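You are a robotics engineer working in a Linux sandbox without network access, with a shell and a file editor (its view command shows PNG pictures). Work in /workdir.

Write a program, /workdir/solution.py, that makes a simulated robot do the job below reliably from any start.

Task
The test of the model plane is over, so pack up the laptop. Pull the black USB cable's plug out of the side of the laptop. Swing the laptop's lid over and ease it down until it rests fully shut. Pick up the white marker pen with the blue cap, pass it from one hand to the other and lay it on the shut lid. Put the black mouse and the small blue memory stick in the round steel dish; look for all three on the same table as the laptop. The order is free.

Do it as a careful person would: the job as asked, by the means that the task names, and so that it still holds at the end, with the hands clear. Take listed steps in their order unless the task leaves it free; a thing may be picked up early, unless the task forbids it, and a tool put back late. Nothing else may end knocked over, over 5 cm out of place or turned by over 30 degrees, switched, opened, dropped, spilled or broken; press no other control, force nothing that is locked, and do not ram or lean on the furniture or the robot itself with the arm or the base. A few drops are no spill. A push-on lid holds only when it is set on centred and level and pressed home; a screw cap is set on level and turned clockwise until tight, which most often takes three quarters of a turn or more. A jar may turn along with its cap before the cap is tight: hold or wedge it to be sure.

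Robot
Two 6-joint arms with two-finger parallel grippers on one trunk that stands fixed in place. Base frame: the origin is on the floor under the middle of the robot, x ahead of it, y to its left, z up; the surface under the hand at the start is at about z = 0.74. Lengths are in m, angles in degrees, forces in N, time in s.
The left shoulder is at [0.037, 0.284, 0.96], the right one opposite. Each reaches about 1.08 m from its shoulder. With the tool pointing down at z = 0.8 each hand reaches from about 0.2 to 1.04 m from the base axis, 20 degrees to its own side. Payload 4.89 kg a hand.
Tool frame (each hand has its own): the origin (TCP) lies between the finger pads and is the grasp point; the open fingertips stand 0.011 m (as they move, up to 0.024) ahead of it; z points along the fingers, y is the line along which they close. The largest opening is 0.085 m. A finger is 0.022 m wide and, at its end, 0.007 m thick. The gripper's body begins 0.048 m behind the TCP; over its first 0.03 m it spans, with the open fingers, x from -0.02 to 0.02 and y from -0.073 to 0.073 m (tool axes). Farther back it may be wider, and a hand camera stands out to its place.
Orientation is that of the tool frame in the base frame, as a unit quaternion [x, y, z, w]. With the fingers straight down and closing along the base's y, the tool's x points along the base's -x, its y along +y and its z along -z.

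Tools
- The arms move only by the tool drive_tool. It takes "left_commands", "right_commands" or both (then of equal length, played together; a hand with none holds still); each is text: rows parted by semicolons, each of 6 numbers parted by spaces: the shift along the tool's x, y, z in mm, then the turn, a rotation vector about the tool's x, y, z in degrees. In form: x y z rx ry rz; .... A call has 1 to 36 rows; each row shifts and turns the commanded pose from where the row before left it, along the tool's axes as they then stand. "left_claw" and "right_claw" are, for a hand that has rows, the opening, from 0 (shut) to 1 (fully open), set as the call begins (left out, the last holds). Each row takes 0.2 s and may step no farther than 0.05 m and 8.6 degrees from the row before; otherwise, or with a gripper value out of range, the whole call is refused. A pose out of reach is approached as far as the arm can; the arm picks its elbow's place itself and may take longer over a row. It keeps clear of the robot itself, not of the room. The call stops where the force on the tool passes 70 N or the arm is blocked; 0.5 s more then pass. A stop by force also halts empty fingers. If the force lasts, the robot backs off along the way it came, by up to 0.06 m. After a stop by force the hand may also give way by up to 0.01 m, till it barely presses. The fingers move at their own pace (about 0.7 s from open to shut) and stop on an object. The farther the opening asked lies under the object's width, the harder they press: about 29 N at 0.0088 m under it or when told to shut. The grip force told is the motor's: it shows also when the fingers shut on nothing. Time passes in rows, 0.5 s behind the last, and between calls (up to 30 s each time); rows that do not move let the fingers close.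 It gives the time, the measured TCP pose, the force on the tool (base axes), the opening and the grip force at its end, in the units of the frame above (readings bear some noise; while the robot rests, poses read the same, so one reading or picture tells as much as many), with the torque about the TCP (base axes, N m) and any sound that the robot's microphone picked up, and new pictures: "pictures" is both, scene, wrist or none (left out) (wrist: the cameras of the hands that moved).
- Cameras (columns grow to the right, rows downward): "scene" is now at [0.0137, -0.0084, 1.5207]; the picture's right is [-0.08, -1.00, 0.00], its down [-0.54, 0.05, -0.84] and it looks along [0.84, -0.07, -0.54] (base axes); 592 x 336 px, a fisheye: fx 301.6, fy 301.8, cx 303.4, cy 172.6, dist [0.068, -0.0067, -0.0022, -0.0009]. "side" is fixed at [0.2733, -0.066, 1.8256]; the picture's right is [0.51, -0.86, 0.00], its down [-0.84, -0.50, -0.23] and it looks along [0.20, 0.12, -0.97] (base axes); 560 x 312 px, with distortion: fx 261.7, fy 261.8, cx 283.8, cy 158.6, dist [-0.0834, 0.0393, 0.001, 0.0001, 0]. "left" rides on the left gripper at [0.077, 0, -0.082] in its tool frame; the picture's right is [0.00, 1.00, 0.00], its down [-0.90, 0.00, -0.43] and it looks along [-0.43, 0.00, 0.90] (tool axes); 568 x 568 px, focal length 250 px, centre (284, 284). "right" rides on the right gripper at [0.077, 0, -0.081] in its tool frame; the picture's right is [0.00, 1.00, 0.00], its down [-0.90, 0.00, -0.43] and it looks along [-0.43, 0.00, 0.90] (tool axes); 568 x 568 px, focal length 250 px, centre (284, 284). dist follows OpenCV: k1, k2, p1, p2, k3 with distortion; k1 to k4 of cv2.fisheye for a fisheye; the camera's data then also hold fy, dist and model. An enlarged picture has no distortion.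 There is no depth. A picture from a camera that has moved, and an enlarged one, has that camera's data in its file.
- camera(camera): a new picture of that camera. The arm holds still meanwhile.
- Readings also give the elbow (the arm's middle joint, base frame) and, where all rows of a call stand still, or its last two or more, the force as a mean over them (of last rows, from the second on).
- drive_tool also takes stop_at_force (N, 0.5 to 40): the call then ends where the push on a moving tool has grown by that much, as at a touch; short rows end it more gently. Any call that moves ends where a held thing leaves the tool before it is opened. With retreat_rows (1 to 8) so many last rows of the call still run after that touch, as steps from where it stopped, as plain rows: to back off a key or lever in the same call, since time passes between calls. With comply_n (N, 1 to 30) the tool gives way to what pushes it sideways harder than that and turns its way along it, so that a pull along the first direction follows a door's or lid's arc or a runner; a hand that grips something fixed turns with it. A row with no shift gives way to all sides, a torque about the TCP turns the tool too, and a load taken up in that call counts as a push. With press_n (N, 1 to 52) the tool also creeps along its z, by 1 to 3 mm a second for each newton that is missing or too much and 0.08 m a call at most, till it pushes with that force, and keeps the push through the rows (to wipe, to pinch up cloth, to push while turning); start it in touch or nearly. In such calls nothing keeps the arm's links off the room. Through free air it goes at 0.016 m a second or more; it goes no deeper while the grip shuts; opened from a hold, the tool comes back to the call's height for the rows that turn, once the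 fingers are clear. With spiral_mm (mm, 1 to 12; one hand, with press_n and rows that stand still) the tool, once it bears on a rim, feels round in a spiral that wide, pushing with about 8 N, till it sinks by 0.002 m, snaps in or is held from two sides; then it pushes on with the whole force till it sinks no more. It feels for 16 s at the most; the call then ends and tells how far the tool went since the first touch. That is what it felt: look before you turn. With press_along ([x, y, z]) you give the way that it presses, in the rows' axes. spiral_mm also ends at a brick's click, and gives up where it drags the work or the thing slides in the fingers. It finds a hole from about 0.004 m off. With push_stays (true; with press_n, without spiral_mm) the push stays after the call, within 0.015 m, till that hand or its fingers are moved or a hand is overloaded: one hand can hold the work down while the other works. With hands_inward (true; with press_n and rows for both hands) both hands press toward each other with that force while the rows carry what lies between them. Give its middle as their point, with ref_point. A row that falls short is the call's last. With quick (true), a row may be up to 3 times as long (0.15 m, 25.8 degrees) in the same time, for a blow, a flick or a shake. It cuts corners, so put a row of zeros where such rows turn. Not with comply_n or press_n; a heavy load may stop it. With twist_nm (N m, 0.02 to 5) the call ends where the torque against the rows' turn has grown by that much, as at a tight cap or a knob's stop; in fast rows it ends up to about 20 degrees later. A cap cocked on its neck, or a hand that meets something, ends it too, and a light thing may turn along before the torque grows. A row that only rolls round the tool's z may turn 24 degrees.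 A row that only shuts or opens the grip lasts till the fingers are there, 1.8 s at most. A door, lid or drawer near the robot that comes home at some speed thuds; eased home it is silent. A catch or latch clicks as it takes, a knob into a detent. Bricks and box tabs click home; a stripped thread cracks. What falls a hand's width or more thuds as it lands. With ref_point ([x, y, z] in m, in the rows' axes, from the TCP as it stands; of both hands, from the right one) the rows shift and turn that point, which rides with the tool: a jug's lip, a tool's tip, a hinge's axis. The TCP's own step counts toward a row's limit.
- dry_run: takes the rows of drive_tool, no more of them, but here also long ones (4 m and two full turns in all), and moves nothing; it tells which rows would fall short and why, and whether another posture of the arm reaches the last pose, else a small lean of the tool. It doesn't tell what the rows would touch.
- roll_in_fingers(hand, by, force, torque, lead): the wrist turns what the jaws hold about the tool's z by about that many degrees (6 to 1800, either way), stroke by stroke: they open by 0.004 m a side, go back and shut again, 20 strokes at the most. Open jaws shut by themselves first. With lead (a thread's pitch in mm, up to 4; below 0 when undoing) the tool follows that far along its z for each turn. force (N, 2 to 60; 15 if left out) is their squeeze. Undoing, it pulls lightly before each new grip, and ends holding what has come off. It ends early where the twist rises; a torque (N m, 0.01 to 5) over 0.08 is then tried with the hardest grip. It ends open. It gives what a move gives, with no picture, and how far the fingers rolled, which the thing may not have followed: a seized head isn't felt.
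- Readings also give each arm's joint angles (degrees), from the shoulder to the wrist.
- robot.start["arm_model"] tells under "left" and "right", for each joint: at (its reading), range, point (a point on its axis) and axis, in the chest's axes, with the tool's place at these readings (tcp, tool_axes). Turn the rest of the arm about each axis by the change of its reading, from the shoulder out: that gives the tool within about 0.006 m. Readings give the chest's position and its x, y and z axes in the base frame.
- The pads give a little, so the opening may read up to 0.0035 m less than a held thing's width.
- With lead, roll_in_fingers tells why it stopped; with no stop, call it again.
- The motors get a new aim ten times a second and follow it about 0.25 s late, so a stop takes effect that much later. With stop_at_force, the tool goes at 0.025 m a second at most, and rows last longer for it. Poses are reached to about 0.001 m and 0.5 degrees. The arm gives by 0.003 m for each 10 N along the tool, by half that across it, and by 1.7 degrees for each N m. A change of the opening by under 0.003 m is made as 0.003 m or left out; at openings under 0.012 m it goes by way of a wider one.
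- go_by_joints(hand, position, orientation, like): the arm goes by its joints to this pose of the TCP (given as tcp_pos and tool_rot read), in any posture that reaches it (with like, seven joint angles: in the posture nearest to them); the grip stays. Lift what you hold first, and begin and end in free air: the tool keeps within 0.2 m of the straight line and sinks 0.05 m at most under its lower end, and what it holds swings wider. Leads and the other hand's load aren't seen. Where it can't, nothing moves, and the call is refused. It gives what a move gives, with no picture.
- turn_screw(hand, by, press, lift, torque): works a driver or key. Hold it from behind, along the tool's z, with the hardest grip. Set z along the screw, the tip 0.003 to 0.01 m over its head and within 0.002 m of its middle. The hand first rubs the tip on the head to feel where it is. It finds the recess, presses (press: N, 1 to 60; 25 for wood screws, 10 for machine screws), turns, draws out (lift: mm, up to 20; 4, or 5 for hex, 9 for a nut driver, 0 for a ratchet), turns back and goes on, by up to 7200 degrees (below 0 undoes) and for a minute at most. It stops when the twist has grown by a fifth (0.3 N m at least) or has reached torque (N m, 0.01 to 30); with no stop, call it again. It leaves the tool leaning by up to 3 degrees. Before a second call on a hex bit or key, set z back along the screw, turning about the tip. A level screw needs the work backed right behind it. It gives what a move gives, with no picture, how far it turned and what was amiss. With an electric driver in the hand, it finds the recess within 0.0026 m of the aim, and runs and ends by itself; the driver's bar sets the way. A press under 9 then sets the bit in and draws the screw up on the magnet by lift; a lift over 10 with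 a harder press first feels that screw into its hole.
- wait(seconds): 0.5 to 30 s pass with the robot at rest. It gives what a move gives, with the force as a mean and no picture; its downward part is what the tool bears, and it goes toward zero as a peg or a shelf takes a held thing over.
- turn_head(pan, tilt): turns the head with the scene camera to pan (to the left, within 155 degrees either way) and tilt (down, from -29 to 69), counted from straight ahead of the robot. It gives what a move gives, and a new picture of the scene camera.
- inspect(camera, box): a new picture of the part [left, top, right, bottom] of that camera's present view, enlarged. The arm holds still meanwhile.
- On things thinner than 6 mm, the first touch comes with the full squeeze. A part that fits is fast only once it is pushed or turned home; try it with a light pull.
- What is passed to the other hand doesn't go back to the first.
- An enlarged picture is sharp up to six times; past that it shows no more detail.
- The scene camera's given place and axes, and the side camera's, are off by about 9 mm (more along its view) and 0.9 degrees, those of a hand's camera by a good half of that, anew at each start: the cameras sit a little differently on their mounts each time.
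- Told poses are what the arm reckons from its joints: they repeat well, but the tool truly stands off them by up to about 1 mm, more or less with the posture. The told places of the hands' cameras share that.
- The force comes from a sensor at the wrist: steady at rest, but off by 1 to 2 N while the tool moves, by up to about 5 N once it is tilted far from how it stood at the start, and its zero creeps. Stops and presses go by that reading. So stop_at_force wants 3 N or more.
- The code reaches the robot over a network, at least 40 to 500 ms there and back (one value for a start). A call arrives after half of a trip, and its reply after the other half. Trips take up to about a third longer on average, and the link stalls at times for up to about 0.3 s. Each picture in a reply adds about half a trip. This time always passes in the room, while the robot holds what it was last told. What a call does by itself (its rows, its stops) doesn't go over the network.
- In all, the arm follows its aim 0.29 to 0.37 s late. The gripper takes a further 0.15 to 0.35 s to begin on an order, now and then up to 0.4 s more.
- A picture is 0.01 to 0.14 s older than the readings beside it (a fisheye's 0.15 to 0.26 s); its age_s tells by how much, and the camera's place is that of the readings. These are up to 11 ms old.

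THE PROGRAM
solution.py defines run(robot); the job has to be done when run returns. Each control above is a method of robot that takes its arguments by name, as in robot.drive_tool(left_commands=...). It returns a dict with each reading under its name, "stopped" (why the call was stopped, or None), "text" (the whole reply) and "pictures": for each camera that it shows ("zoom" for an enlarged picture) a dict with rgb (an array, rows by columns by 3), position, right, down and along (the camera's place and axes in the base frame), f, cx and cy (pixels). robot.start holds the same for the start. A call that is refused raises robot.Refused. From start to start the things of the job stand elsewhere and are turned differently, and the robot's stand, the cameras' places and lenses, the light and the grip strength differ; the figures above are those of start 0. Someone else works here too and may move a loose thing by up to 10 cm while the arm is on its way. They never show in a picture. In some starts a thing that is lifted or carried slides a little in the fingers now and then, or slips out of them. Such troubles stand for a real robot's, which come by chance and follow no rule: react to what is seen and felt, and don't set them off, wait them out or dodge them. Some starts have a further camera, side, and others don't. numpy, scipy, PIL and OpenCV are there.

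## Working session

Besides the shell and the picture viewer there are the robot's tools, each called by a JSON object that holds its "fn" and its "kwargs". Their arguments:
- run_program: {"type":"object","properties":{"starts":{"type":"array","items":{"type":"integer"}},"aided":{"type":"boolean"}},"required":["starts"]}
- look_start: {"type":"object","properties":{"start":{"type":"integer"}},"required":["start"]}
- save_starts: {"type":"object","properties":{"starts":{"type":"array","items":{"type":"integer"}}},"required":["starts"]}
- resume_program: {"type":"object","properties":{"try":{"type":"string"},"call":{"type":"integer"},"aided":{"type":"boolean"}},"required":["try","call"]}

Start 0 reads:
t: 0.0
left_tcp_pos: [0.5216, 0.2054, 1.1704]
left_tool_rot: [0.0, 1.0, 0.0, 0.0]
left_ft_force: [0.0, 0.0, 0.0]
left_ft_torque: [0.0, 0.0, 0.0]
left_gripper_width: 0.0853
left_grip_force: 0.1
left_joint angles: [9.7, 0.0, 0.0, 86.0, 86.0, 90.0, 9.7]
left_elbow: [0.0589, 0.4129, 1.385]
right_tcp_pos: [0.5245, -0.1974, 1.1036]
right_tool_rot: [-0.001, 1.0, 0.0, -0.001]
right_ft_force: [0.0, 0.0, 0.0]
right_ft_torque: [0.0, 0.0, 0.0]
right_gripper_width: 0.0853
right_grip_force: 0.0
right_joint angles: [10.5, 1.0, 0.0, 94.7, 95.7, 90.0, 10.4]
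right_elbow: [0.0661, -0.412, 1.3849]
chest position: [0.0001, 0.0001, 0.9598]
chest axes: [[1.0, 0.0, 0.0], [0.0, 1.0, 0.0], [0.0, 0.0, 1.0]]
head pan, tilt: [-4.8, 32.6]
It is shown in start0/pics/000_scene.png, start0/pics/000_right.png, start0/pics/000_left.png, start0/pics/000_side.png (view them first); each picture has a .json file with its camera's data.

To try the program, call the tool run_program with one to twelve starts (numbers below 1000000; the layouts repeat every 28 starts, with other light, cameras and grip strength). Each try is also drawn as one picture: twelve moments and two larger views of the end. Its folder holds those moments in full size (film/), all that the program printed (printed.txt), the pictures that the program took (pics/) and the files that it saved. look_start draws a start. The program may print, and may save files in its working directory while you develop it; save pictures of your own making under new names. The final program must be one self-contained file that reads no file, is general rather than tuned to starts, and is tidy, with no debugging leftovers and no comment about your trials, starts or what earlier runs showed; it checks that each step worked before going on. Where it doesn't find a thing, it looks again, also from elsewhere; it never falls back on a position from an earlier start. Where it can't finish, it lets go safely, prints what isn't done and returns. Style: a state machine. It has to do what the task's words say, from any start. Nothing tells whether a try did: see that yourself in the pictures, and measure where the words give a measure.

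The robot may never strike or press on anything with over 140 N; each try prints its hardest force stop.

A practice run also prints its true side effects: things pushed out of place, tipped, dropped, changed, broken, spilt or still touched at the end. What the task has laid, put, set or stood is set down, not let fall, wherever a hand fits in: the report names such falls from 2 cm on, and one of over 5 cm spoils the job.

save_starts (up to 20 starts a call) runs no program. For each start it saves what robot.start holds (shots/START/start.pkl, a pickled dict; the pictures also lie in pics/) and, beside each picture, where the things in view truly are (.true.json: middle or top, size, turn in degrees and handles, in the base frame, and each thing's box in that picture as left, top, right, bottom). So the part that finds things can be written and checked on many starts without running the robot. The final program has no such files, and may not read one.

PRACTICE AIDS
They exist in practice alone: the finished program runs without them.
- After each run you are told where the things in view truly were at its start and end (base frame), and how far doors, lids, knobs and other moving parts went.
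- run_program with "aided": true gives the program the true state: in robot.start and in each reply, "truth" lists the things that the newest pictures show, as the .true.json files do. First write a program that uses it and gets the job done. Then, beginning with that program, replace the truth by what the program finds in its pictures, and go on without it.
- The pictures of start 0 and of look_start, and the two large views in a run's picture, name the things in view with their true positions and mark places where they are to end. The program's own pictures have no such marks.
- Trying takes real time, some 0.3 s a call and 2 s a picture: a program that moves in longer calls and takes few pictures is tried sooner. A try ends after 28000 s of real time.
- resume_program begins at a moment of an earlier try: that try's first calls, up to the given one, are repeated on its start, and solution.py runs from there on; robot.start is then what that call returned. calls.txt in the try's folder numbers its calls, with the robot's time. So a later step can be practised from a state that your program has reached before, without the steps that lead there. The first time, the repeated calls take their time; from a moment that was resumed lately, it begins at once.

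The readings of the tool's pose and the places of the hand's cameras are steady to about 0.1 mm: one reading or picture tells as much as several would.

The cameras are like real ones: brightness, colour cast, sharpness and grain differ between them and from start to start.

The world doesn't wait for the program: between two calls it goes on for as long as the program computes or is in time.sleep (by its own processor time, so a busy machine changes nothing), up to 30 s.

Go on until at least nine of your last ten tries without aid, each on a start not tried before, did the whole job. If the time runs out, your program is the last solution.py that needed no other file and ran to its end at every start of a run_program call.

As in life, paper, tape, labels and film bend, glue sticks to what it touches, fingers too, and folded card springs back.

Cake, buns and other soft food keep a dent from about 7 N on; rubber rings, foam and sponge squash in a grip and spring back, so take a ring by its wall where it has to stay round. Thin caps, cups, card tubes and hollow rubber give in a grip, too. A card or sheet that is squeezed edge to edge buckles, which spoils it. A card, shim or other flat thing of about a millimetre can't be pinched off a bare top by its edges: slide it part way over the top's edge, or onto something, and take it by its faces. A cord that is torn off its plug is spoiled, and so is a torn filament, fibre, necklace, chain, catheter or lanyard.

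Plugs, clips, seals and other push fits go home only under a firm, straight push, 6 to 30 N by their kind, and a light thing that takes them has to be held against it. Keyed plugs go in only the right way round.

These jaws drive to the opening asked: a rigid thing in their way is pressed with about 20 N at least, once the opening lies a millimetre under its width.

```bash
cd /workdir; ls -laR . | head -50; for f in start0/pics/*.json; do echo $f; cat $f; echo; done; nproc; free -g; python3 -c "import cv2, scipy, numpy, sys; print(cv2.__version__, scipy.__version__, numpy.__version__, sys.version)"; pip list 2>/dev/null
```

```text
.:
total 16
drwxr-xr-x  4 agent agent 4096 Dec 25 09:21 .
drwxr-xr-x 22 root  root  4096 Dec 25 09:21 ..
drwxr-xr-x  2 agent agent 4096 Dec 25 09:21 pics
drwxr-xr-x  3 agent agent 4096 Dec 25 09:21 start0

./pics:
total 8
drwxr-xr-x 2 agent agent 4096 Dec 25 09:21 .
drwxr-xr-x 4 agent agent 4096 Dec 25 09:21 ..

./start0:
total 12
drwxr-xr-x 3 agent agent 4096 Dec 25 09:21 .
drwxr-xr-x 4 agent agent 4096 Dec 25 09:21 ..
drwxr-xr-x 2 agent agent 4096 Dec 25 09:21 pics

./start0/pics:
total 1516
drwxr-xr-x 2 agent agent   4096 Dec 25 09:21 .
drwxr-xr-x 3 agent agent   4096 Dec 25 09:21 ..
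-rw-r--r-- 1 agent agent    192 Jan  1  1970 000_left.json
-rw-r--r-- 1 agent agent 433577 Jan  1  1970 000_left.png
-rw-r--r-- 1 agent agent    196 Jan  1  1970 000_right.json
-rw-r--r-- 1 agent agent 466842 Jan  1  1970 000_right.png
-rw-r--r-- 1 agent agent    277 Jan  1  1970 000_scene.json
-rw-r--r-- 1 agent agent 316904 Jan  1  1970 000_scene.png
-rw-r--r-- 1 agent agent    273 Jan  1  1970 000_side.json
-rw-r--r-- 1 agent agent 304223 Jan  1  1970 000_side.png
start0/pics/000_left.json
{"position": [0.4443, 0.2051, 1.2518], "right": [-0.0014, 1.0, -0.0007], "down": [0.903, 0.0016, 0.4296], "along": [0.4296, -0.0, -0.903], "f": 249.9, "cx": 284.0, "cy": 284.0, "age_s": 0.054}
start0/pics/000_right.json
{"position": [0.4482, -0.1981, 1.185], "right": [-0.0018, 1.0, -0.0002], "down": [0.9035, 0.0017, 0.4286], "along": [0.4286, 0.0006, -0.9035], "f": 249.9, "cx": 284.0, "cy": 284.0, "age_s": 0.047}
start0/pics/000_scene.json
{"position": [0.0137, -0.0084, 1.5207], "right": [-0.0839, -0.9965, 0.0], "down": [-0.5368, 0.0452, -0.8425], "along": [0.8395, -0.0707, -0.5387], "f": 301.6, "cx": 303.4, "cy": 172.6, "fy": 301.8, "dist": [0.068, -0.0067, -0.0022, -0.0009], "model": "fisheye", "age_s": 0.215}
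start0/pics/000_side.json
{"position": [0.2733, -0.066, 1.8256], "right": [0.5115, -0.8593, 0.0], "down": [-0.8352, -0.4972, -0.235], "along": [0.2019, 0.1202, -0.972], "f": 261.7, "cx": 283.8, "cy": 158.6, "fy": 261.8, "dist": [-0.0834, 0.0393, 0.001, 0.0001, 0], "model": "radial", "age_s": 0.038}
2
               total        used        free      shared  buff/cache   available
Mem:               3           0           3           0           0           3
Swap:              0           0           0
4.12.0 1.16.1 2.3.5 3.13.15 (main, Aug  5 2026, 12:25:43) [GCC 15.3.0]
```

View /workdir/start0/pics/000_scene.png

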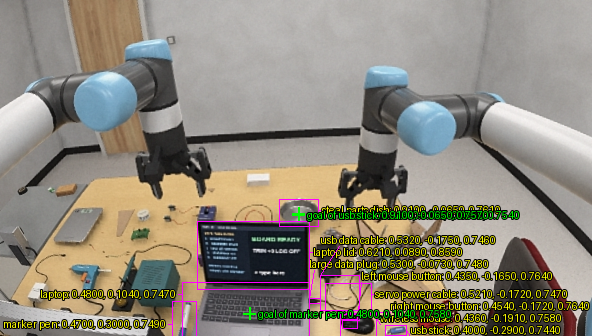

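View /workdir/start0/pics/000_right.png

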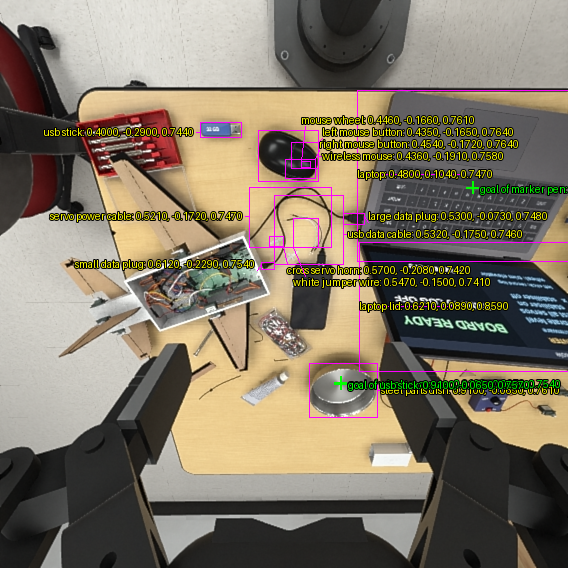

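View /workdir/start0/pics/000_left.png

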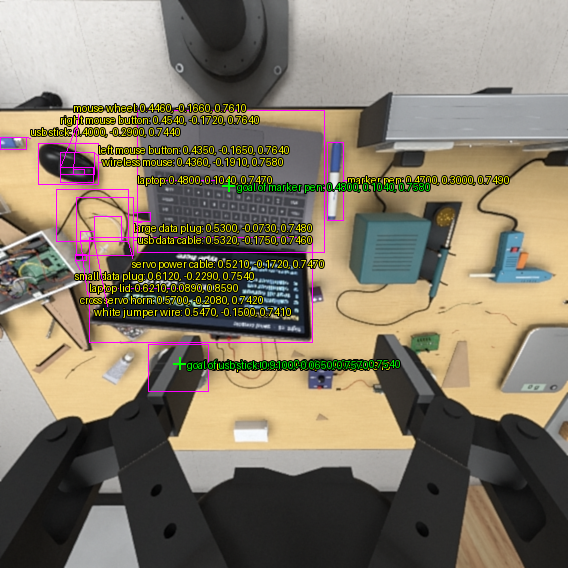

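View /workdir/start0/pics/000_side.png

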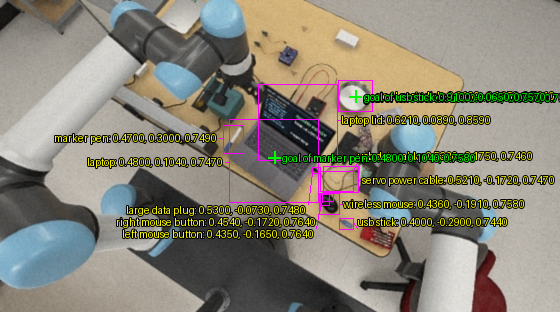

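{"fn": "save_starts", "kwargs": {"starts": [0,1,2,3,4,5,6,7,8,9,10,11,12,13,14,15,16,17,18,19]}}

```text
shots/0: start.pkl, pics/000_scene.true.json, pics/000_right.true.json, pics/000_left.true.json, pics/000_side.true.json
shots/1: start.pkl, pics/000_scene.true.json, pics/000_right.true.json, pics/000_left.true.json, pics/000_side.true.json
shots/2: start.pkl, pics/000_scene.true.json, pics/000_right.true.json, pics/000_left.true.json, pics/000_side.true.json
shots/3: start.pkl, pics/000_scene.true.json, pics/000_right.true.json, pics/000_left.true.json, pics/000_side.true.json
shots/4: start.pkl, pics/000_scene.true.json, pics/000_right.true.json, pics/000_left.true.json, pics/000_side.true.json
shots/5: start.pkl, pics/000_scene.true.json, pics/000_right.true.json, pics/000_left.true.json, pics/000_side.true.json
shots/6: start.pkl, pics/000_scene.true.json, pics/000_right.true.json, pics/000_left.true.json, pics/000_side.true.json
shots/7: start.pkl, pics/000_scene.true.json, pics/000_right.true.json, pics/000_left.true.json, pics/000_side.true.json
shots/8: start.pkl, pics/000_scene.true.json, pics/000_right.true.json, pics/000_left.true.json, pics/000_side.true.json
shots/9: start.pkl, pics/000_scene.true.json, pics/000_right.true.json, pics/000_left.true.json, pics/000_side.true.json
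shots/10: start.pkl, pics/000_scene.true.json, pics/000_right.true.json, pics/000_left.true.json, pics/000_side.true.json
shots/11: start.pkl, pics/000_scene.true.json, pics/000_right.true.json, pics/000_left.true.json, pics/000_side.true.json
shots/12: start.pkl, pics/000_scene.true.json, pics/000_right.true.json, pics/000_left.true.json, pics/000_side.true.json
shots/13: start.pkl, pics/000_scene.true.json, pics/000_right.true.json, pics/000_left.true.json, pics/000_side.true.json
shots/14: start.pkl, pics/000_scene.true.json, pics/000_right.true.json, pics/000_left.true.json, pics/000_side.true.json
shots/15: start.pkl, pics/000_scene.true.json, pics/000_right.true.json, pics/000_left.true.json, pics/000_side.true.json
shots/16: start.pkl, pics/000_scene.true.json, pics/000_right.true.json, pics/000_left.true.json, pics/000_side.true.json
shots/17: start.pkl, pics/000_scene.true.json, pics/000_right.true.json, pics/000_left.true.json, pics/000_side.true.json
shots/18: start.pkl, pics/000_scene.true.json, pics/000_right.true.json, pics/000_left.true.json, pics/000_side.true.json
shots/19: start.pkl, pics/000_scene.true.json, pics/000_right.true.json, pics/000_left.true.json, pics/000_side.true.json
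```

{"fn": "save_starts", "kwargs": {"starts": [20,21,22,23,24,25,26,27,28,29,30,31,32,33,34,35,36,37,38,39]}}

```text
shots/20: start.pkl, pics/000_scene.true.json, pics/000_right.true.json, pics/000_left.true.json, pics/000_side.true.json
shots/21: start.pkl, pics/000_scene.true.json, pics/000_right.true.json, pics/000_left.true.json, pics/000_side.true.json
shots/22: start.pkl, pics/000_scene.true.json, pics/000_right.true.json, pics/000_left.true.json, pics/000_side.true.json
shots/23: start.pkl, pics/000_scene.true.json, pics/000_right.true.json, pics/000_left.true.json, pics/000_side.true.json
shots/24: start.pkl, pics/000_scene.true.json, pics/000_right.true.json, pics/000_left.true.json, pics/000_side.true.json
shots/25: start.pkl, pics/000_scene.true.json, pics/000_right.true.json, pics/000_left.true.json, pics/000_side.true.json
shots/26: start.pkl, pics/000_scene.true.json, pics/000_right.true.json, pics/000_left.true.json, pics/000_side.true.json
shots/27: start.pkl, pics/000_scene.true.json, pics/000_right.true.json, pics/000_left.true.json, pics/000_side.true.json
shots/28: start.pkl, pics/000_scene.true.json, pics/000_right.true.json, pics/000_left.true.json, pics/000_side.true.json
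shots/29: start.pkl, pics/000_scene.true.json, pics/000_right.true.json, pics/000_left.true.json, pics/000_side.true.json
shots/30: start.pkl, pics/000_scene.true.json, pics/000_right.true.json, pics/000_left.true.json, pics/000_side.true.json
shots/31: start.pkl, pics/000_scene.true.json, pics/000_right.true.json, pics/000_left.true.json, pics/000_side.true.json
shots/32: start.pkl, pics/000_scene.true.json, pics/000_right.true.json, pics/000_left.true.json, pics/000_side.true.json
shots/33: start.pkl, pics/000_scene.true.json, pics/000_right.true.json, pics/000_left.true.json, pics/000_side.true.json
shots/34: start.pkl, pics/000_scene.true.json, pics/000_right.true.json, pics/000_left.true.json, pics/000_side.true.json
shots/35: start.pkl, pics/000_scene.true.json, pics/000_right.true.json, pics/000_left.true.json, pics/000_side.true.json
shots/36: start.pkl, pics/000_scene.true.json, pics/000_right.true.json, pics/000_left.true.json, pics/000_side.true.json
shots/37: start.pkl, pics/000_scene.true.json, pics/000_right.true.json, pics/000_left.true.json, pics/000_side.true.json
shots/38: start.pkl, pics/000_scene.true.json, pics/000_right.true.json, pics/000_left.true.json, pics/000_side.true.json
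shots/39: start.pkl, pics/000_scene.true.json, pics/000_right.true.json, pics/000_left.true.json, pics/000_side.true.json
```

```bash
cd /workdir; ls -R shots/0; cat shots/0/pics/000_right.true.json | python3 -m json.tool --compact; python3 -c "
import pickle, numpy as np
d=pickle.load(open('shots/0/start.pkl','rb'))
for k,v in d.items():
    if k=='pictures':
        for c,p in v.items(): print(c,{a:(b.shape if a=='rgb' else b) for a,b in p.items()})
    else: print(k,repr(v))
"
```

```text
shots/0:
pics
start.pkl

shots/0/pics:
000_left.json
000_left.png
000_left.true.json
000_right.json
000_right.png
000_right.true.json
000_scene.json
000_scene.png
000_scene.true.json
000_side.json
000_side.png
000_side.true.json
{"time_s":0.0,"things":[{"name":"large data plug","centre":[0.53,-0.073,0.748],"size":[0.016,0.008,0.043],"yaw":-6.0,"tilt":90,"foot_top_z":[0.744,0.752],"box":[343,213,364,224]},{"name":"laptop lid","centre":[0.621,0.089,0.859],"handles":[[0.655,0.085,0.964]],"moves":"turns","axis":[0.11,0.99,0.0],"pivot":[0.586,0.092,0.758],"now":108.1,"shut_open":[0.0,130.0],"box":[359,242,568,371]},{"name":"marker pen","centre":[0.47,0.3,0.749],"size":[0.135,0.02,0.018],"yaw":-180.0,"tilt":0,"foot_top_z":[0.74,0.758]},{"name":"laptop","centre":[0.48,0.104,0.747],"size":[0.32,0.22,0.015],"yaw":84.0,"tilt":0,"foot_top_z":[0.74,0.755],"box":[357,90,568,261]},{"name":"wireless mouse","centre":[0.436,-0.191,0.758],"size":[0.092,0.057,0.035],"yaw":69.0,"tilt":0,"foot_top_z":[0.74,0.775],"box":[258,130,318,181]},{"name":"dish","top":[0.91,-0.065,0.754],"size":[0.094,0.094],"yaw":90.0},{"name":"usb stick","centre":[0.4,-0.29,0.744],"size":[0.058,0.018,0.009],"yaw":90.0,"tilt":0,"foot_top_z":[0.74,0.749],"box":[200,122,241,137]},{"name":"steel parts dish","centre":[0.91,-0.065,0.761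],"size":[0.15,0.146,0.042],"yaw":90.0,"tilt":0,"foot_top_z":[0.74,0.782],"box":[309,363,377,417]},{"name":"right mouse button","centre":[0.454,-0.172,0.764],"handles":[[0.458,-0.168,0.765]],"moves":"slides","axis":[0.0,0.0,-1.0],"now":-0.0,"shut_open":[0.0,0.001],"box":[285,159,315,178]},{"name":"mouse wheel","centre":[0.446,-0.166,0.761],"moves":"turns","axis":[-0.93,0.37,0.0],"pivot":[0.446,-0.166,0.761],"now":-0.0,"shut_open":[0.0,360.0],"box":[301,161,310,167]},{"name":"left mouse button","centre":[0.435,-0.165,0.764],"handles":[[0.435,-0.159,0.765]],"moves":"slides","axis":[0.0,0.0,-1.0],"now":-0.0,"shut_open":[0.0,0.001],"box":[291,142,318,168]},{"name":"servo power cable","centre":[0.521,-0.172,0.747],"corners":[[0.494,-0.192,0.744],[0.564,-0.256,0.757],[0.579,-0.126,0.748],[0.494,-0.135,0.742]],"top_z":0.758,"box":[249,187,331,247]},{"name":"usb data cable","centre":[0.532,-0.175,0.746],"corners":[[0.496,-0.166,0.742],[0.515,-0.207,0.743],[0.607,-0.214,0.755],[0.527,-0.096,0.748]],"top_z":0.755,"box":[274,195,343,264]},{"name":"small data plug","centre":[0.612,-0.229,0.754],"size":[0.01,0.006,0.027],"yaw":-159.0,"tilt":90,"foot_top_z":[0.751,0.757],"box":[261,262,274,269]},{"name":"cross servo horn","centre":[0.57,-0.208,0.742],"size":[0.033,0.019,0.004],"yaw":112.0,"tilt":180,"foot_top_z":[0.74,0.744],"box":[269,236,283,246]},{"name":"white jumper wire","centre":[0.547,-0.15,0.741],"corners":[[0.53,-0.165,0.741],[0.531,-0.18,0.741],[0.581,-0.141,0.741],[0.566,-0.137,0.741]],"top_z":0.741,"box":[293,218,318,247]}]}
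stopped None
text 't: 0.0\nleft_tcp_pos: [0.5216, 0.2054, 1.1704]\nleft_tool_rot: [0.0, 1.0, 0.0, 0.0]\nleft_ft_force: [0.0, 0.0, 0.0]\nleft_ft_torque: [0.0, 0.0, 0.0]\nleft_gripper_width: 0.0853\nleft_grip_force: 0.1\nleft_joint angles: [9.7, 0.0, 0.0, 86.0, 86.0, 90.0, 9.7]\nleft_elbow: [0.0589, 0.4129, 1.385]\nright_tcp_pos: [0.5245, -0.1974, 1.1036]\nright_tool_rot: [-0.001, 1.0, 0.0, -0.001]\nright_ft_force: [0.0, 0.0, 0.0]\nright_ft_torque: [0.0, 0.0, 0.0]\nright_gripper_width: 0.0853\nright_grip_force: 0.0\nright_joint angles: [10.5, 1.0, 0.0, 94.7, 95.7, 90.0, 10.4]\nright_elbow: [0.0661, -0.412, 1.3849]\nchest position: [0.0001, 0.0001, 0.9598]\nchest axes: [[1.0, 0.0, 0.0], [0.0, 1.0, 0.0], [0.0, 0.0, 1.0]]\nhead pan, tilt: [-4.8, 32.6]'
t 0.0
left_tcp_pos [0.5216, 0.2054, 1.1704]
left_tool_rot [0.0, 1.0, 0.0, 0.0]
left_ft_force [0.0, 0.0, 0.0]
left_ft_torque [0.0, 0.0, 0.0]
left_gripper_width 0.0853
left_grip_force 0.1
left_joint angles [9.7, 0.0, 0.0, 86.0, 86.0, 90.0, 9.7]
left_elbow [0.0589, 0.4129, 1.385]
right_tcp_pos [0.5245, -0.1974, 1.1036]
right_tool_rot [-0.001, 1.0, 0.0, -0.001]
right_ft_force [0.0, 0.0, 0.0]
right_ft_torque [0.0, 0.0, 0.0]
right_gripper_width 0.0853
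right_grip_force 0.0
right_joint angles [10.5, 1.0, 0.0, 94.7, 95.7, 90.0, 10.4]
right_elbow [0.0661, -0.412, 1.3849]
chest position [0.0001, 0.0001, 0.9598]
chest axes [[1.0, 0.0, 0.0], [0.0, 1.0, 0.0], [0.0, 0.0, 1.0]]
head pan, tilt [-4.8, 32.6]
scene {'position': array([ 0.0137, -0.0084,  1.5207]), 'right': array([-0.0839, -0.9965,  0.    ]), 'down': array([-0.5368,  0.0452, -0.8425]), 'along': array([ 0.8395, -0.0707, -0.5387]), 'f': 301.6, 'cx': 303.4, 'cy': 172.6, 'fy': 301.8, 'dist': array([ 0.068 , -0.0067, -0.0022, -0.0009]), 'model': 'fisheye', 'age_s': 0.215, 'rgb': (336, 592, 3)}
right {'position': array([ 0.4482, -0.1981,  1.185 ]), 'right': array([-1.8e-03,  1.0e+00, -2.0e-04]), 'down': array([0.9035, 0.0017, 0.4286]), 'along': array([ 4.286e-01,  6.000e-04, -9.035e-01]), 'f': 249.9, 'cx': 284.0, 'cy': 284.0, 'age_s': 0.047, 'rgb': (568, 568, 3)}
left {'position': array([0.4443, 0.2051, 1.2518]), 'right': array([-1.4e-03,  1.0e+00, -7.0e-04]), 'down': array([0.903 , 0.0016, 0.4296]), 'along': array([ 0.4296, -0.    , -0.903 ]), 'f': 249.9, 'cx': 284.0, 'cy': 284.0, 'age_s': 0.054, 'rgb': (568, 568, 3)}
side {'position': array([ 0.2733, -0.066 ,  1.8256]), 'right': array([ 0.5115, -0.8593,  0.    ]), 'down': array([-0.8352, -0.4972, -0.235 ]), 'along': array([ 0.2019,  0.1202, -0.972 ]), 'f': 261.7, 'cx': 283.8, 'cy': 158.6, 'fy': 261.8, 'dist': array([-0.0834,  0.0393,  0.001 ,  0.0001,  0.    ]), 'model': 'radial', 'age_s': 0.038, 'rgb': (312, 560, 3)}
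arm_model {'left': {'at': [9.66, 0.01, 0.0, 85.98, 86.0, 90.01, 9.69], 'range': [[-170.0, 170.0], [-95.0, 112.0], [0.0, 0.0], [2.0, 164.0], [-66.0, 273.0], [-170.0, 170.0], [-175.0, 175.0]], 'point': [[0.06, 0.42, 0.0], [0.0369, 0.284, 0.0], [0.0369, 0.284, 0.0], [0.0589, 0.4131, 0.425], [0.4444, 0.3475, 0.4524], [0.4231, 0.2223, 0.4524], [0.5217, 0.2055, 0.3524]], 'axis': [[0.0, 0.0, -1.0], [0.1677, 0.9858, 0.0], [0.0, 0.0, 0.0], [0.1677, 0.9858, 0.0], [-0.1677, -0.9858, 0.0], [0.9858, -0.1677, 0.0001], [-0.0002, -0.0001, 1.0]], 'slides': [False, False, False, False, False, False, False], 'tcp': [0.5217, 0.2055, 0.2104], 'tool_axes': [[-1.0, -0.0006, -0.0002], [-0.0006, 1.0, 0.0001], [0.0002, 0.0001, -1.0]]}, 'right': {'at': [10.49, 0.99, 0.0, 94.75, 95.69, 89.97, 10.44], 'range': [[-170.0, 170.0], [-95.0, 112.0], [0.0, 0.0], [2.0, 164.0], [-66.0, 273.0], [-170.0, 170.0], [-175.0, 175.0]], 'point': [[0.06, -0.42, 0.0], [0.0349, -0.2843, 0.0], [0.0349, -0.2843, 0.0], [0.066, -0.4118, 0.4249], [0.4495, -0.3407, 0.3857], [0.4264, -0.2159, 0.3857], [0.5246, -0.1976, 0.2856]], 'axis': [[0.0, 0.0, 1.0], [-0.1821, 0.9833, 0.0], [0.0, 0.0, 0.0], [-0.1821, 0.9833, 0.0], [0.1821, -0.9833, 0.0], [-0.9833, -0.1821, 0.0009], [-0.001, 0.0004, -1.0]], 'slides': [False, False, False, False, False, False, False], 'tcp': [0.5244, -0.1976, 0.1436], 'tool_axes': [[-1.0, -0.001, 0.001], [-0.001, 1.0, 0.0004], [-0.001, 0.0004, -1.0]]}}
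```

```bash
cd /workdir; mkdir -p dev; cat > dev/common.py <<'E'
import pickle, json, glob, os, numpy as np, cv2
def load(s): return pickle.load(open(f'/workdir/shots/{s}/start.pkl','rb'))
def truth(s):
    T={}
    for f in glob.glob(f'/workdir/shots/{s}/pics/*.true.json'):
        for t in json.load(open(f))['things']:
            T.setdefault(t['name'],t)
    return T
def save(p,rgb): cv2.imwrite(p,cv2.cvtColor(np.ascontiguousarray(rgb),cv2.COLOR_RGB2BGR))
E
cd dev; python3 -c "
from common import *
for s in range(40):
    T=truth(s); d=load(s)
    def f(n):
        t=T.get(n)
        if not t: return '   --   '
        return '(%.3f %.3f %.3f %4d)'%(*t['centre'],t.get('yaw',t.get('now')))
    print(s,'L',f('laptop'),'lid',T['laptop lid']['now'],'P',f('large data plug'),'K',f('marker pen'),'M',f('wireless mouse'),'S',f('usb stick'),'D',f('steel parts dish'),'side' in d['pictures'])
names=set()
for s in range(40): names|=set(truth(s))
print(names)
for n in ['laptop','large data plug','marker pen','wireless mouse','usb stick','steel parts dish']:
    print(n,set(tuple(truth(s)[n]['size']) for s in range(40) if n in truth(s)))
for s in range(40):
    d=load(s); print(s,d['left_tcp_pos'],d['left_tool_rot'],d['right_tcp_pos'],d['right_tool_rot'],d['chest position'],d['head pan, tilt'],[(c,p['rgb'].shape[:2],p['f']) for c,p in d['pictures'].items()])
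"
```

```text
0 L (0.480 0.104 0.747   84) lid 108.1 P (0.530 -0.073 0.748   -6) K (0.470 0.300 0.749 -180) M (0.436 -0.191 0.758   69) S (0.400 -0.290 0.744   90) D (0.910 -0.065 0.761   90) True
1 L (0.445 0.103 0.747   90) lid 108.0 P (0.513 -0.067 0.748    0) K (0.354 0.308 0.749 -161) M (0.386 -0.191 0.758   69) S (0.350 -0.290 0.744   90) D (0.926 -0.055 0.761 -170) True
2 L (0.495 0.053 0.747   90) lid 108.0 P (0.563 -0.117 0.748    0) K (0.470 0.250 0.749 -180) M (0.436 -0.241 0.758   69) S (0.400 -0.340 0.744   90) D (0.925 -0.108 0.761  177) True
3 L (0.507 0.117 0.747   81) lid 108.1 P (0.547 -0.062 0.748   -9) K (0.462 0.323 0.749    7) M (0.486 -0.190 0.758   69) S (0.450 -0.290 0.744   90) D (0.960 -0.065 0.761   90) True
4 L (0.495 0.153 0.747   90) lid 108.0 P (0.563 -0.017 0.748    0) K (0.496 0.359 0.749 -173) M (0.436 -0.141 0.758   69) S (0.400 -0.240 0.744   90) D (0.967 -0.018 0.761  174) True
5 L (0.473 0.079 0.747   88) lid 108.1 P (0.535 -0.094 0.748   -2) K (0.470 0.300 0.749 -180) M (0.436 -0.191 0.758   69) S (0.400 -0.290 0.744   90) D (0.910 -0.065 0.761   90) True
6 L (0.495 0.103 0.747   90) lid 108.0 P (0.563 -0.067 0.748    0) K (0.468 0.288 0.749 -178) M (0.436 -0.191 0.758   69) S (0.400 -0.290 0.744   90) D (0.935 -0.044 0.761    6) True
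7 L (0.545 0.053 0.747   90) lid 108.0 P (0.613 -0.117 0.748    0) K (0.520 0.250 0.749 -180) M (0.486 -0.241 0.758   69) S (0.450 -0.340 0.744   90) D (0.978 -0.107 0.761  -94) True
8 L (0.545 0.103 0.747   90) lid 108.0 P (0.613 -0.067 0.748    0) K (0.610 0.307 0.749  -10) M (0.486 -0.191 0.758   69) S (0.450 -0.290 0.744   90) D (1.037 -0.050 0.761  171) True
9 L (0.545 0.103 0.747   90) lid 108.0 P (0.613 -0.067 0.748    0) K (0.533 0.310 0.749  178) M (0.486 -0.191 0.758   69) S (0.450 -0.290 0.744   90) D (1.022 -0.052 0.761  -87) True
10 L (0.456 0.057 0.747   97) lid 108.1 P (0.546 -0.104 0.748    7) K (0.450 0.434 0.749  -94) M (0.436 -0.241 0.758   69) S (0.400 -0.340 0.744   90) D (0.959 -0.116 0.761  -97) True
11 L (0.433 0.093 0.747   94) lid 108.1 P (0.512 -0.073 0.748    4) K (0.388 0.310 0.749  -13) M (0.386 -0.191 0.758   69) S (0.350 -0.290 0.744   90) D (0.994 -0.068 0.761  105) True
12 L (0.431 0.167 0.747   91) lid 108.1 P (0.503 -0.002 0.748    1) K (0.391 0.360 0.749 -174) M (0.336 -0.141 0.758   69) S (0.300 -0.240 0.744   90) D (0.899 -0.001 0.761   91) True
13 L (0.495 0.153 0.747   90) lid 108.0 P (0.563 -0.017 0.748    0) K (0.470 0.350 0.749 -180) M (0.436 -0.141 0.758   69) S (0.400 -0.240 0.744   90) D (0.954 -0.020 0.761  -87) True
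14 L (0.495 0.053 0.747   90) lid 108.0 P (0.563 -0.117 0.748    0) K (0.470 0.250 0.749 -180) M (0.436 -0.241 0.758   69) S (0.400 -0.340 0.744   90) D (1.025 -0.096 0.761   96) True
15 L (0.545 0.103 0.747   90) lid 108.0 P (0.613 -0.067 0.748    0) K (0.520 0.300 0.749 -180) M (0.486 -0.191 0.758   69) S (0.450 -0.290 0.744   90) D (1.002 -0.063 0.761  174) True
16 L (0.445 0.104 0.747   90) lid 108.0 P (0.514 -0.067 0.748    0) K (0.374 0.302 0.749  176) M (0.386 -0.190 0.758   69) S (0.350 -0.290 0.744   90) D (0.860 -0.065 0.761   90) True
17 L (0.595 0.103 0.747   90) lid 108.0 P (0.663 -0.067 0.748    0) K (0.570 0.300 0.749 -180) M (0.536 -0.191 0.758   69) S (0.500 -0.290 0.744   90) D (1.025 -0.052 0.761 -179) True
18 L (0.545 0.103 0.747   90) lid 108.0 P (0.613 -0.067 0.748    0) K (0.475 0.316 0.749    4) M (0.486 -0.191 0.758   69) S (0.450 -0.290 0.744   90) D (1.005 -0.045 0.761   89) True
19 L (0.492 0.098 0.747   81) lid 108.1 P (0.533 -0.081 0.748   -9) K (0.520 0.300 0.749 -180) M (0.486 -0.191 0.758   69) S (0.450 -0.290 0.744   90) D (0.960 -0.065 0.761   90) True
20 L (0.445 0.104 0.747   90) lid 108.0 P (0.514 -0.067 0.748    0) K (0.498 0.301 0.749    8) M (0.386 -0.190 0.758   69) S (0.350 -0.290 0.744   90) D (0.945 -0.053 0.761   12) True
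21 L (0.524 0.150 0.747   83) lid 108.1 P (0.572 -0.027 0.749   -7) K (0.470 0.350 0.749 -180) M (0.436 -0.141 0.758   69) S (0.400 -0.240 0.744   90) D (0.946 -0.009 0.761  -74) True
22 L (0.396 0.091 0.747   91) lid 108.1 P (0.468 -0.078 0.748    1) K (0.420 0.300 0.749 -180) M (0.386 -0.191 0.758   69) S (0.350 -0.290 0.744   90) D (0.917 -0.051 0.761   10) True
23 L (0.514 0.093 0.747  100) lid 108.1 P (0.611 -0.063 0.748   10) K (0.477 0.308 0.749  169) M (0.486 -0.191 0.758   69) S (0.450 -0.290 0.744   90) D (0.960 -0.065 0.761   90) True
24 L (0.485 0.082 0.747   88) lid 108.1 P (0.546 -0.091 0.748   -2) K (0.407 0.312 0.749   15) M (0.436 -0.191 0.758   69) S (0.400 -0.290 0.744   90) D (0.964 -0.058 0.761 -105) True
25 L (0.545 0.054 0.747   90) lid 108.0 P (0.614 -0.117 0.748    0) K (0.531 0.441 0.749  -90) M (0.486 -0.240 0.758   69) S (0.450 -0.340 0.744   90) D (0.980 -0.087 0.761   -1) True
26 L (0.545 0.103 0.747   90) lid 108.0 P (0.613 -0.067 0.748    0) K (0.502 0.483 0.749  -74) M (0.486 -0.191 0.758   69) S (0.450 -0.290 0.744   90) D (0.993 -0.064 0.761    6) True
27 L (0.545 0.053 0.747   90) lid 108.0 P (0.613 -0.117 0.748    0) K (0.546 0.253 0.749  -11) M (0.486 -0.241 0.758   69) S (0.450 -0.340 0.744   90) D (1.048 -0.101 0.761 -168) True
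28 L (0.480 0.104 0.747   84) lid 108.1 P (0.530 -0.073 0.748   -6) K (0.470 0.300 0.749 -180) M (0.436 -0.191 0.758   69) S (0.400 -0.290 0.744   90) D (0.910 -0.065 0.761   90) True
29 L (0.445 0.103 0.747   90) lid 108.0 P (0.513 -0.067 0.748    0) K (0.354 0.308 0.749 -161) M (0.386 -0.191 0.758   69) S (0.350 -0.290 0.744   90) D (0.926 -0.055 0.761 -170) True
30 L (0.495 0.053 0.747   90) lid 108.0 P (0.563 -0.117 0.748    0) K (0.470 0.250 0.749 -180) M (0.436 -0.241 0.758   69) S (0.400 -0.340 0.744   90) D (0.925 -0.108 0.761  177) True
31 L (0.507 0.117 0.747   81) lid 108.1 P (0.547 -0.062 0.748   -9) K (0.462 0.323 0.749    7) M (0.486 -0.191 0.758   69) S (0.450 -0.290 0.744   90) D (0.960 -0.065 0.761   90) True
32 L (0.495 0.153 0.747   90) lid 108.0 P (0.563 -0.017 0.748    0) K (0.496 0.359 0.749 -173) M (0.436 -0.141 0.758   69) S (0.400 -0.240 0.744   90) D (0.967 -0.018 0.761  174) True
33 L (0.473 0.079 0.747   88) lid 108.1 P (0.535 -0.094 0.748   -2) K (0.470 0.300 0.749 -180) M (0.436 -0.190 0.758   69) S (0.400 -0.290 0.744   90) D (0.910 -0.065 0.761   90) True
34 L (0.495 0.103 0.747   90) lid 108.0 P (0.563 -0.067 0.748    0) K (0.468 0.288 0.749 -178) M (0.436 -0.191 0.758   69) S (0.400 -0.290 0.744   90) D (0.935 -0.044 0.761    6) True
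35 L (0.545 0.053 0.747   90) lid 108.0 P (0.613 -0.117 0.748    0) K (0.520 0.250 0.749 -180) M (0.486 -0.241 0.758   69) S (0.450 -0.340 0.744   90) D (0.978 -0.107 0.761  -94) True
36 L (0.545 0.103 0.747   90) lid 108.0 P (0.613 -0.067 0.748    0) K (0.610 0.307 0.749  -10) M (0.486 -0.191 0.758   69) S (0.450 -0.290 0.744   90) D (1.037 -0.050 0.761  171) True
37 L (0.545 0.103 0.747   90) lid 108.0 P (0.613 -0.067 0.748    0) K (0.533 0.310 0.749  178) M (0.486 -0.191 0.758   69) S (0.450 -0.290 0.744   90) D (1.022 -0.052 0.761  -87) True
38 L (0.456 0.057 0.747   97) lid 108.1 P (0.546 -0.103 0.748    7) K (0.450 0.434 0.749  -94) M (0.436 -0.240 0.758   69) S (0.400 -0.340 0.744   90) D (0.959 -0.116 0.761  -97) True
39 L (0.433 0.093 0.747   94) lid 108.1 P (0.512 -0.073 0.748    4) K (0.388 0.310 0.749  -13) M (0.386 -0.191 0.758   69) S (0.350 -0.290 0.744   90) D (0.994 -0.068 0.761  105) True
{'letter s key', 'soldering station plug', 'white jumper wire', 'model plane', 'wireless mouse', 'right aileron', 'one key', 'laptop', 'large data plug', 'ctrl key', 'small data plug', 'letter e key', 'right shift key', 'steel parts dish', 'soldering station', 'esc key', 'letter c key', 'shift key', 'green nine volt battery', 'soldering heat dial', 'power bank', 'usb stick', 'letter a key', 'servo power plug', 'three key', 'two key', 'menu key', 'large flat screwdriver', 'tab key', 'dish', 'mouse wheel', 'cross servo horn', 'bag of jumper wires', 'blue jumper wire', 'right mouse button', 'caps key', 'purple nine volt battery', 'fn key', 'right arrow key', 'marker pen', 'letter d key', 'alt key', 'letter r key', 'rudder', 'laptop lid', 'letter x key', 'left aileron', 'down arrow key', 'servo power cable', 'letter q key', 'usb data cable', 'letter w key', 'letter z key',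 'left mouse button', 'four key', 'five key'}
laptop {(0.32, 0.22, 0.015)}
large data plug {(0.016, 0.008, 0.043)}
marker pen {(0.135, 0.02, 0.018)}
wireless mouse {(0.092, 0.057, 0.035)}
usb stick {(0.058, 0.018, 0.009)}
steel parts dish {(0.15, 0.146, 0.042)}
0 [0.5216, 0.2054, 1.1704] [0.0, 1.0, 0.0, 0.0] [0.5245, -0.1974, 1.1036] [-0.001, 1.0, 0.0, -0.001] [0.0001, 0.0001, 0.9598] [-4.8, 32.6] [('scene', (336, 592), 301.6), ('right', (568, 568), 249.9), ('left', (568, 568), 249.9), ('side', (312, 560), 261.7)]
1 [0.502, 0.2504, 1.1843] [0.0, 1.0, 0.001, 0.0] [0.536, -0.1612, 1.1436] [0.0, 1.0, -0.001, 0.0] [0.0, 0.0001, 0.9599] [23.7, 38.6] [('scene', (336, 592), 301.6), ('right', (568, 568), 249.9), ('left', (568, 568), 249.9), ('side', (312, 560), 367.0)]
2 [0.5383, 0.1569, 1.166] [0.0, 1.0, -0.001, 0.0] [0.51, -0.2331, 1.1463] [0.0, 1.0, 0.0, 0.0] [-0.0001, -0.0001, 0.96] [-0.8, 41.8] [('scene', (336, 592), 301.6), ('right', (568, 568), 249.9), ('left', (568, 568), 249.9), ('side', (312, 560), 252.5)]
3 [0.5941, 0.2229, 1.1375] [0.001, 1.0, 0.0, 0.001] [0.6266, -0.3229, 1.1404] [-0.001, 1.0, -0.001, 0.0] [-0.0, -0.0001, 0.9601] [24.3, 61.4] [('scene', (336, 592), 301.6), ('right', (568, 568), 249.9), ('left', (568, 568), 249.9), ('side', (312, 560), 268.5)]
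4 [0.4793, 0.2903, 1.1599] [0.0, 1.0, 0.0, -0.002] [0.5425, -0.1405, 1.1412] [0.0, 1.0, 0.0, 0.001] [0.0001, 0.0001, 0.96] [-5.5, 33.6] [('scene', (336, 592), 301.6), ('right', (568, 568), 249.9), ('left', (568, 568), 249.9), ('side', (312, 560), 230.8)]
5 [0.5233, 0.201, 1.1764] [0.0, 1.0, 0.0, 0.0] [0.5049, -0.2434, 1.12] [0.0, 1.0, 0.0, 0.0] [-0.0, -0.0001, 0.9601] [-1.6, 30.7] [('scene', (336, 592), 301.6), ('right', (568, 568), 249.9), ('left', (568, 568), 249.9), ('side', (312, 560), 253.6)]
6 [0.4995, 0.2544, 1.1942] [0.0, 1.0, 0.0, 0.0] [0.5367, -0.162, 1.1473] [0.0, 1.0, 0.0, 0.0] [-0.0001, 0.0001, 0.9601] [25.9, 68.8] [('scene', (336, 592), 301.6), ('right', (568, 568), 249.9), ('left', (568, 568), 249.9), ('side', (312, 560), 348.7)]
7 [0.5359, 0.1647, 1.126] [0.0, 1.0, 0.0, 0.0] [0.611, -0.2417, 1.0977] [0.0, 1.0, 0.0, 0.0] [0.0, 0.0001, 0.9601] [-19.8, 54.0] [('scene', (336, 592), 301.6), ('right', (568, 568), 249.9), ('left', (568, 568), 249.9), ('side', (312, 560), 383.1)]
8 [0.5976, 0.3172, 1.1462] [0.0, 1.0, -0.001, -0.001] [0.5162, -0.2193, 1.1978] [0.0, 1.0, 0.001, 0.002] [0.0001, 0.0001, 0.9599] [5.7, 42.0] [('scene', (336, 592), 301.6), ('right', (568, 568), 249.9), ('left', (568, 568), 249.9), ('side', (312, 560), 294.5)]
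9 [0.5783, 0.2474, 1.154] [0.0, 1.0, 0.0, 0.0] [0.5113, -0.2308, 1.1062] [-0.001, 1.0, 0.0, 0.001] [-0.0001, 0.0, 0.9599] [-4.6, 46.9] [('scene', (336, 592), 301.6), ('right', (568, 568), 249.9), ('left', (568, 568), 249.9), ('side', (312, 560), 232.8)]
10 [0.5102, 0.2325, 1.1686] [0.0, 1.0, 0.0, 0.0] [0.5742, -0.2564, 1.1191] [0.0, 1.0, 0.0, 0.0] [0.0001, -0.0, 0.96] [4.5, 50.3] [('scene', (336, 592), 301.6), ('right', (568, 568), 249.9), ('left', (568, 568), 249.9), ('side', (312, 560), 350.6)]
11 [0.5933, 0.289, 1.1686] [0.0, 1.0, 0.0, 0.0] [0.5955, -0.25, 1.1185] [0.0, 1.0, 0.0, 0.0] [-0.0002, 0.0001, 0.96] [-10.8, 33.7] [('scene', (336, 592), 301.6), ('right', (568, 568), 249.9), ('left', (568, 568), 249.9), ('side', (312, 560), 214.8)]
12 [0.4749, 0.2988, 1.185] [0.0, 1.0, 0.0, 0.001] [0.459, -0.1187, 1.1979] [0.0, 1.0, 0.0, 0.001] [0.0001, -0.0, 0.9601] [20.3, 56.2] [('scene', (336, 592), 301.6), ('right', (568, 568), 249.9), ('left', (568, 568), 249.9), ('side', (312, 560), 338.7)]
13 [0.5661, 0.3032, 1.1652] [0.0, 1.0, 0.0, 0.0] [0.5362, -0.1632, 1.1781] [0.0, 1.0, 0.0, 0.0] [-0.0, 0.0001, 0.9599] [8.2, 28.9] [('scene', (336, 592), 301.6), ('right', (568, 568), 249.9), ('left', (568, 568), 249.9), ('side', (312, 560), 239.5)]
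14 [0.5223, 0.2043, 1.1465] [0.0, 1.0, 0.0, 0.0] [0.5473, -0.2846, 1.1597] [0.0, 1.0, 0.0, 0.0] [0.0001, 0.0001, 0.96] [-17.4, 48.7] [('scene', (336, 592), 301.6), ('right', (568, 568), 249.9), ('left', (568, 568), 249.9), ('side', (312, 560), 334.3)]
15 [0.5066, 0.2406, 1.1051] [0.0, 1.0, 0.001, 0.001] [0.5318, -0.1775, 1.1792] [0.001, 1.0, 0.0, 0.0] [0.0001, 0.0001, 0.96] [-4.6, 32.7] [('scene', (336, 592), 301.6), ('right', (568, 568), 249.9), ('left', (568, 568), 249.9), ('side', (312, 560), 280.9)]
16 [0.6498, 0.3217, 1.1009] [0.0, 1.0, 0.0, 0.0] [0.6669, -0.297, 1.0938] [0.001, 1.0, 0.0, 0.0] [0.0001, -0.0, 0.9599] [3.8, 66.4] [('scene', (336, 592), 301.6), ('right', (568, 568), 249.9), ('left', (568, 568), 249.9), ('side', (312, 560), 338.8)]
17 [0.51, 0.2335, 1.1912] [0.0, 1.0, 0.0, -0.001] [0.5367, -0.1622, 1.1203] [0.0, 1.0, 0.0, -0.001] [0.0, 0.0001, 0.96] [0.1, 33.3] [('scene', (336, 592), 301.6), ('right', (568, 568), 249.9), ('left', (568, 568), 249.9), ('side', (312, 560), 369.9)]
18 [0.5188, 0.2147, 1.1584] [0.0, 1.0, 0.001, 0.001] [0.5343, -0.1696, 1.1351] [0.0, 1.0, 0.0, 0.0] [0.0, -0.0, 0.9599] [-18.5, 57.2] [('scene', (336, 592), 301.6), ('right', (568, 568), 249.9), ('left', (568, 568), 249.9), ('side', (312, 560), 223.5)]
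19 [0.4532, 0.1394, 1.1937] [0.0, 1.0, 0.001, 0.0] [0.5052, -0.2427, 1.1068] [0.0, 1.0, 0.0, 0.0] [-0.0002, 0.0002, 0.96] [-16.5, 68.8] [('scene', (336, 592), 301.6), ('right', (568, 568), 249.9), ('left', (568, 568), 249.9), ('side', (312, 560), 335.5)]
20 [0.5213, 0.207, 1.1757] [0.0, 1.0, 0.0, 0.0] [0.6398, -0.2905, 1.0987] [0.0, 1.0, -0.001, 0.0] [-0.0001, 0.0, 0.9599] [-2.4, 53.5] [('scene', (336, 592), 301.6), ('right', (568, 568), 249.9), ('left', (568, 568), 249.9), ('side', (312, 560), 250.8)]
21 [0.6484, 0.3081, 1.098] [0.0, 1.0, 0.0, 0.0] [0.5449, -0.1302, 1.1279] [0.0, 1.0, 0.0, 0.0] [0.0001, -0.0001, 0.9599] [7.6, 66.6] [('scene', (336, 592), 301.6), ('right', (568, 568), 249.9), ('left', (568, 568), 249.9), ('side', (312, 560), 240.4)]
22 [0.5188, 0.2117, 1.1886] [0.0, 1.0, 0.0, 0.001] [0.5714, -0.2097, 1.1001] [0.0, 1.0, 0.0, 0.0] [-0.0, 0.0, 0.9601] [-3.3, 41.3] [('scene', (336, 592), 301.6), ('right', (568, 568), 249.9), ('left', (568, 568), 249.9), ('side', (312, 560), 301.1)]
23 [0.4945, 0.2643, 1.1881] [0.001, 1.0, 0.0, 0.001] [0.5882, -0.2719, 1.1548] [-0.001, 1.0, 0.0, 0.0] [-0.0001, -0.0001, 0.9598] [12.8, 37.8] [('scene', (336, 592), 301.6), ('right', (568, 568), 249.9), ('left', (568, 568), 249.9), ('side', (312, 560), 261.3)]
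24 [0.5915, 0.3018, 1.1591] [0.0, 1.0, 0.0, 0.0] [0.5298, -0.1829, 1.1324] [0.0, 1.0, 0.0, 0.0] [0.0002, 0.0002, 0.9602] [-17.8, 37.7] [('scene', (336, 592), 301.6), ('right', (568, 568), 249.9), ('left', (568, 568), 249.9), ('side', (312, 560), 262.1)]
25 [0.6412, 0.2795, 1.1061] [-0.001, 1.0, 0.0, 0.0] [0.5217, -0.2037, 1.127] [-0.001, 1.0, 0.001, 0.001] [0.0001, 0.0, 0.96] [-9.9, 60.8] [('scene', (336, 592), 301.6), ('right', (568, 568), 249.9), ('left', (568, 568), 249.9), ('side', (312, 560), 334.2)]
26 [0.5944, 0.3061, 1.1134] [-0.001, 1.0, 0.0, 0.0] [0.5172, -0.2167, 1.1881] [-0.002, 1.0, 0.0, 0.001] [0.0001, 0.0, 0.9601] [18.7, 60.1] [('scene', (336, 592), 301.6), ('right', (568, 568), 249.9), ('left', (568, 568), 249.9), ('side', (312, 560), 366.2)]
27 [0.5292, 0.1844, 1.1657] [0.0, 1.0, 0.0, -0.001] [0.5647, -0.2489, 1.1448] [0.0, 1.0, 0.0, 0.0] [-0.0001, -0.0002, 0.9601] [-8.6, 53.8] [('scene', (336, 592), 301.6), ('right', (568, 568), 249.9), ('left', (568, 568), 249.9), ('side', (312, 560), 237.1)]
28 [0.4512, 0.1462, 1.1963] [0.0, 1.0, 0.0, 0.001] [0.5958, -0.2829, 1.1282] [0.0, 1.0, 0.0, 0.0] [-0.0001, -0.0, 0.9599] [-18.8, 67.7] [('scene', (336, 592), 301.6), ('right', (568, 568), 249.9), ('left', (568, 568), 249.9), ('side', (312, 560), 389.3)]
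29 [0.5327, 0.1744, 1.1489] [0.0, 1.0, 0.0, 0.0] [0.5348, -0.169, 1.1721] [0.001, 1.0, 0.0, 0.0] [-0.0, 0.0001, 0.9601] [-22.1, 52.4] [('scene', (336, 592), 301.6), ('right', (568, 568), 249.9), ('left', (568, 568), 249.9), ('side', (312, 560), 358.2)]
30 [0.5994, 0.2469, 1.135] [-0.001, 1.0, 0.0, 0.001] [0.517, -0.2173, 1.1515] [0.0, 1.0, 0.0, 0.0] [-0.0, -0.0001, 0.96] [9.6, 64.7] [('scene', (336, 592), 301.6), ('right', (568, 568), 249.9), ('left', (568, 568), 249.9), ('side', (312, 560), 200.1)]
31 [0.4938, 0.2647, 1.1166] [0.0, 1.0, 0.0, 0.0] [0.5536, -0.2845, 1.1047] [0.0, 1.0, 0.0, 0.0] [0.0001, -0.0, 0.9598] [11.4, 52.8] [('scene', (336, 592), 301.6), ('right', (568, 568), 249.9), ('left', (568, 568), 249.9), ('side', (312, 560), 389.3)]
32 [0.4771, 0.2949, 1.1622] [0.0, 1.0, 0.0, 0.0] [0.5282, -0.1863, 1.1741] [0.0, 1.0, 0.001, 0.001] [0.0, 0.0, 0.96] [-1.1, 61.5] [('scene', (336, 592), 301.6), ('right', (568, 568), 249.9), ('left', (568, 568), 249.9), ('side', (312, 560), 217.4)]
33 [0.5255, 0.1948, 1.1221] [-0.001, 1.0, 0.0, 0.0] [0.5489, -0.2899, 1.1415] [0.0, 1.0, 0.0, -0.001] [0.0, 0.0001, 0.9601] [-2.6, 60.0] [('scene', (336, 592), 301.6), ('right', (568, 568), 249.9), ('left', (568, 568), 249.9), ('side', (312, 560), 271.8)]
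34 [0.5318, 0.1769, 1.1629] [0.0, 1.0, 0.0, 0.0] [0.6033, -0.2743, 1.1555] [0.0, 1.0, 0.0, 0.0] [-0.0, 0.0001, 0.9598] [-25.7, 55.5] [('scene', (336, 592), 301.6), ('right', (568, 568), 249.9), ('left', (568, 568), 249.9), ('side', (312, 560), 258.2)]
35 [0.524, 0.199, 1.0948] [0.0, 1.0, 0.0, 0.0] [0.5606, -0.2373, 1.1618] [0.0, 1.0, 0.0, 0.0] [-0.0001, -0.0, 0.9601] [-7.0, 31.2] [('scene', (336, 592), 301.6), ('right', (568, 568), 249.9), ('left', (568, 568), 249.9), ('side', (312, 560), 248.5)]
36 [0.5335, 0.1722, 1.1624] [0.0, 1.0, 0.0, 0.0] [0.534, -0.1707, 1.1443] [0.0, 1.0, 0.0, 0.0] [-0.0001, 0.0, 0.9599] [-24.8, 42.5] [('scene', (336, 592), 301.6), ('right', (568, 568), 249.9), ('left', (568, 568), 249.9), ('side', (312, 560), 328.6)]
37 [0.4963, 0.2606, 1.2026] [0.0, 1.0, -0.001, -0.001] [0.5052, -0.2428, 1.1873] [0.0, 1.0, 0.0, 0.0] [0.0001, 0.0001, 0.9599] [-3.2, 39.8] [('scene', (336, 592), 301.6), ('right', (568, 568), 249.9), ('left', (568, 568), 249.9), ('side', (312, 560), 225.5)]
38 [0.526, 0.1939, 1.1085] [0.0, 1.0, 0.0, 0.0] [0.5161, -0.3119, 1.1959] [-0.001, 1.0, 0.0, 0.0] [0.0, 0.0002, 0.96] [18.0, 43.7] [('scene', (336, 592), 301.6), ('right', (568, 568), 249.9), ('left', (568, 568), 249.9), ('side', (312, 560), 264.4)]
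39 [0.5313, 0.1786, 1.1573] [0.0, 1.0, 0.002, 0.0] [0.5291, -0.184, 1.1638] [0.0, 1.0, 0.001, 0.0] [-0.0, 0.0, 0.96] [-13.7, 42.7] [('scene', (336, 592), 301.6), ('right', (568, 568), 249.9), ('left', (568, 568), 249.9), ('side', (312, 560), 239.2)]
```

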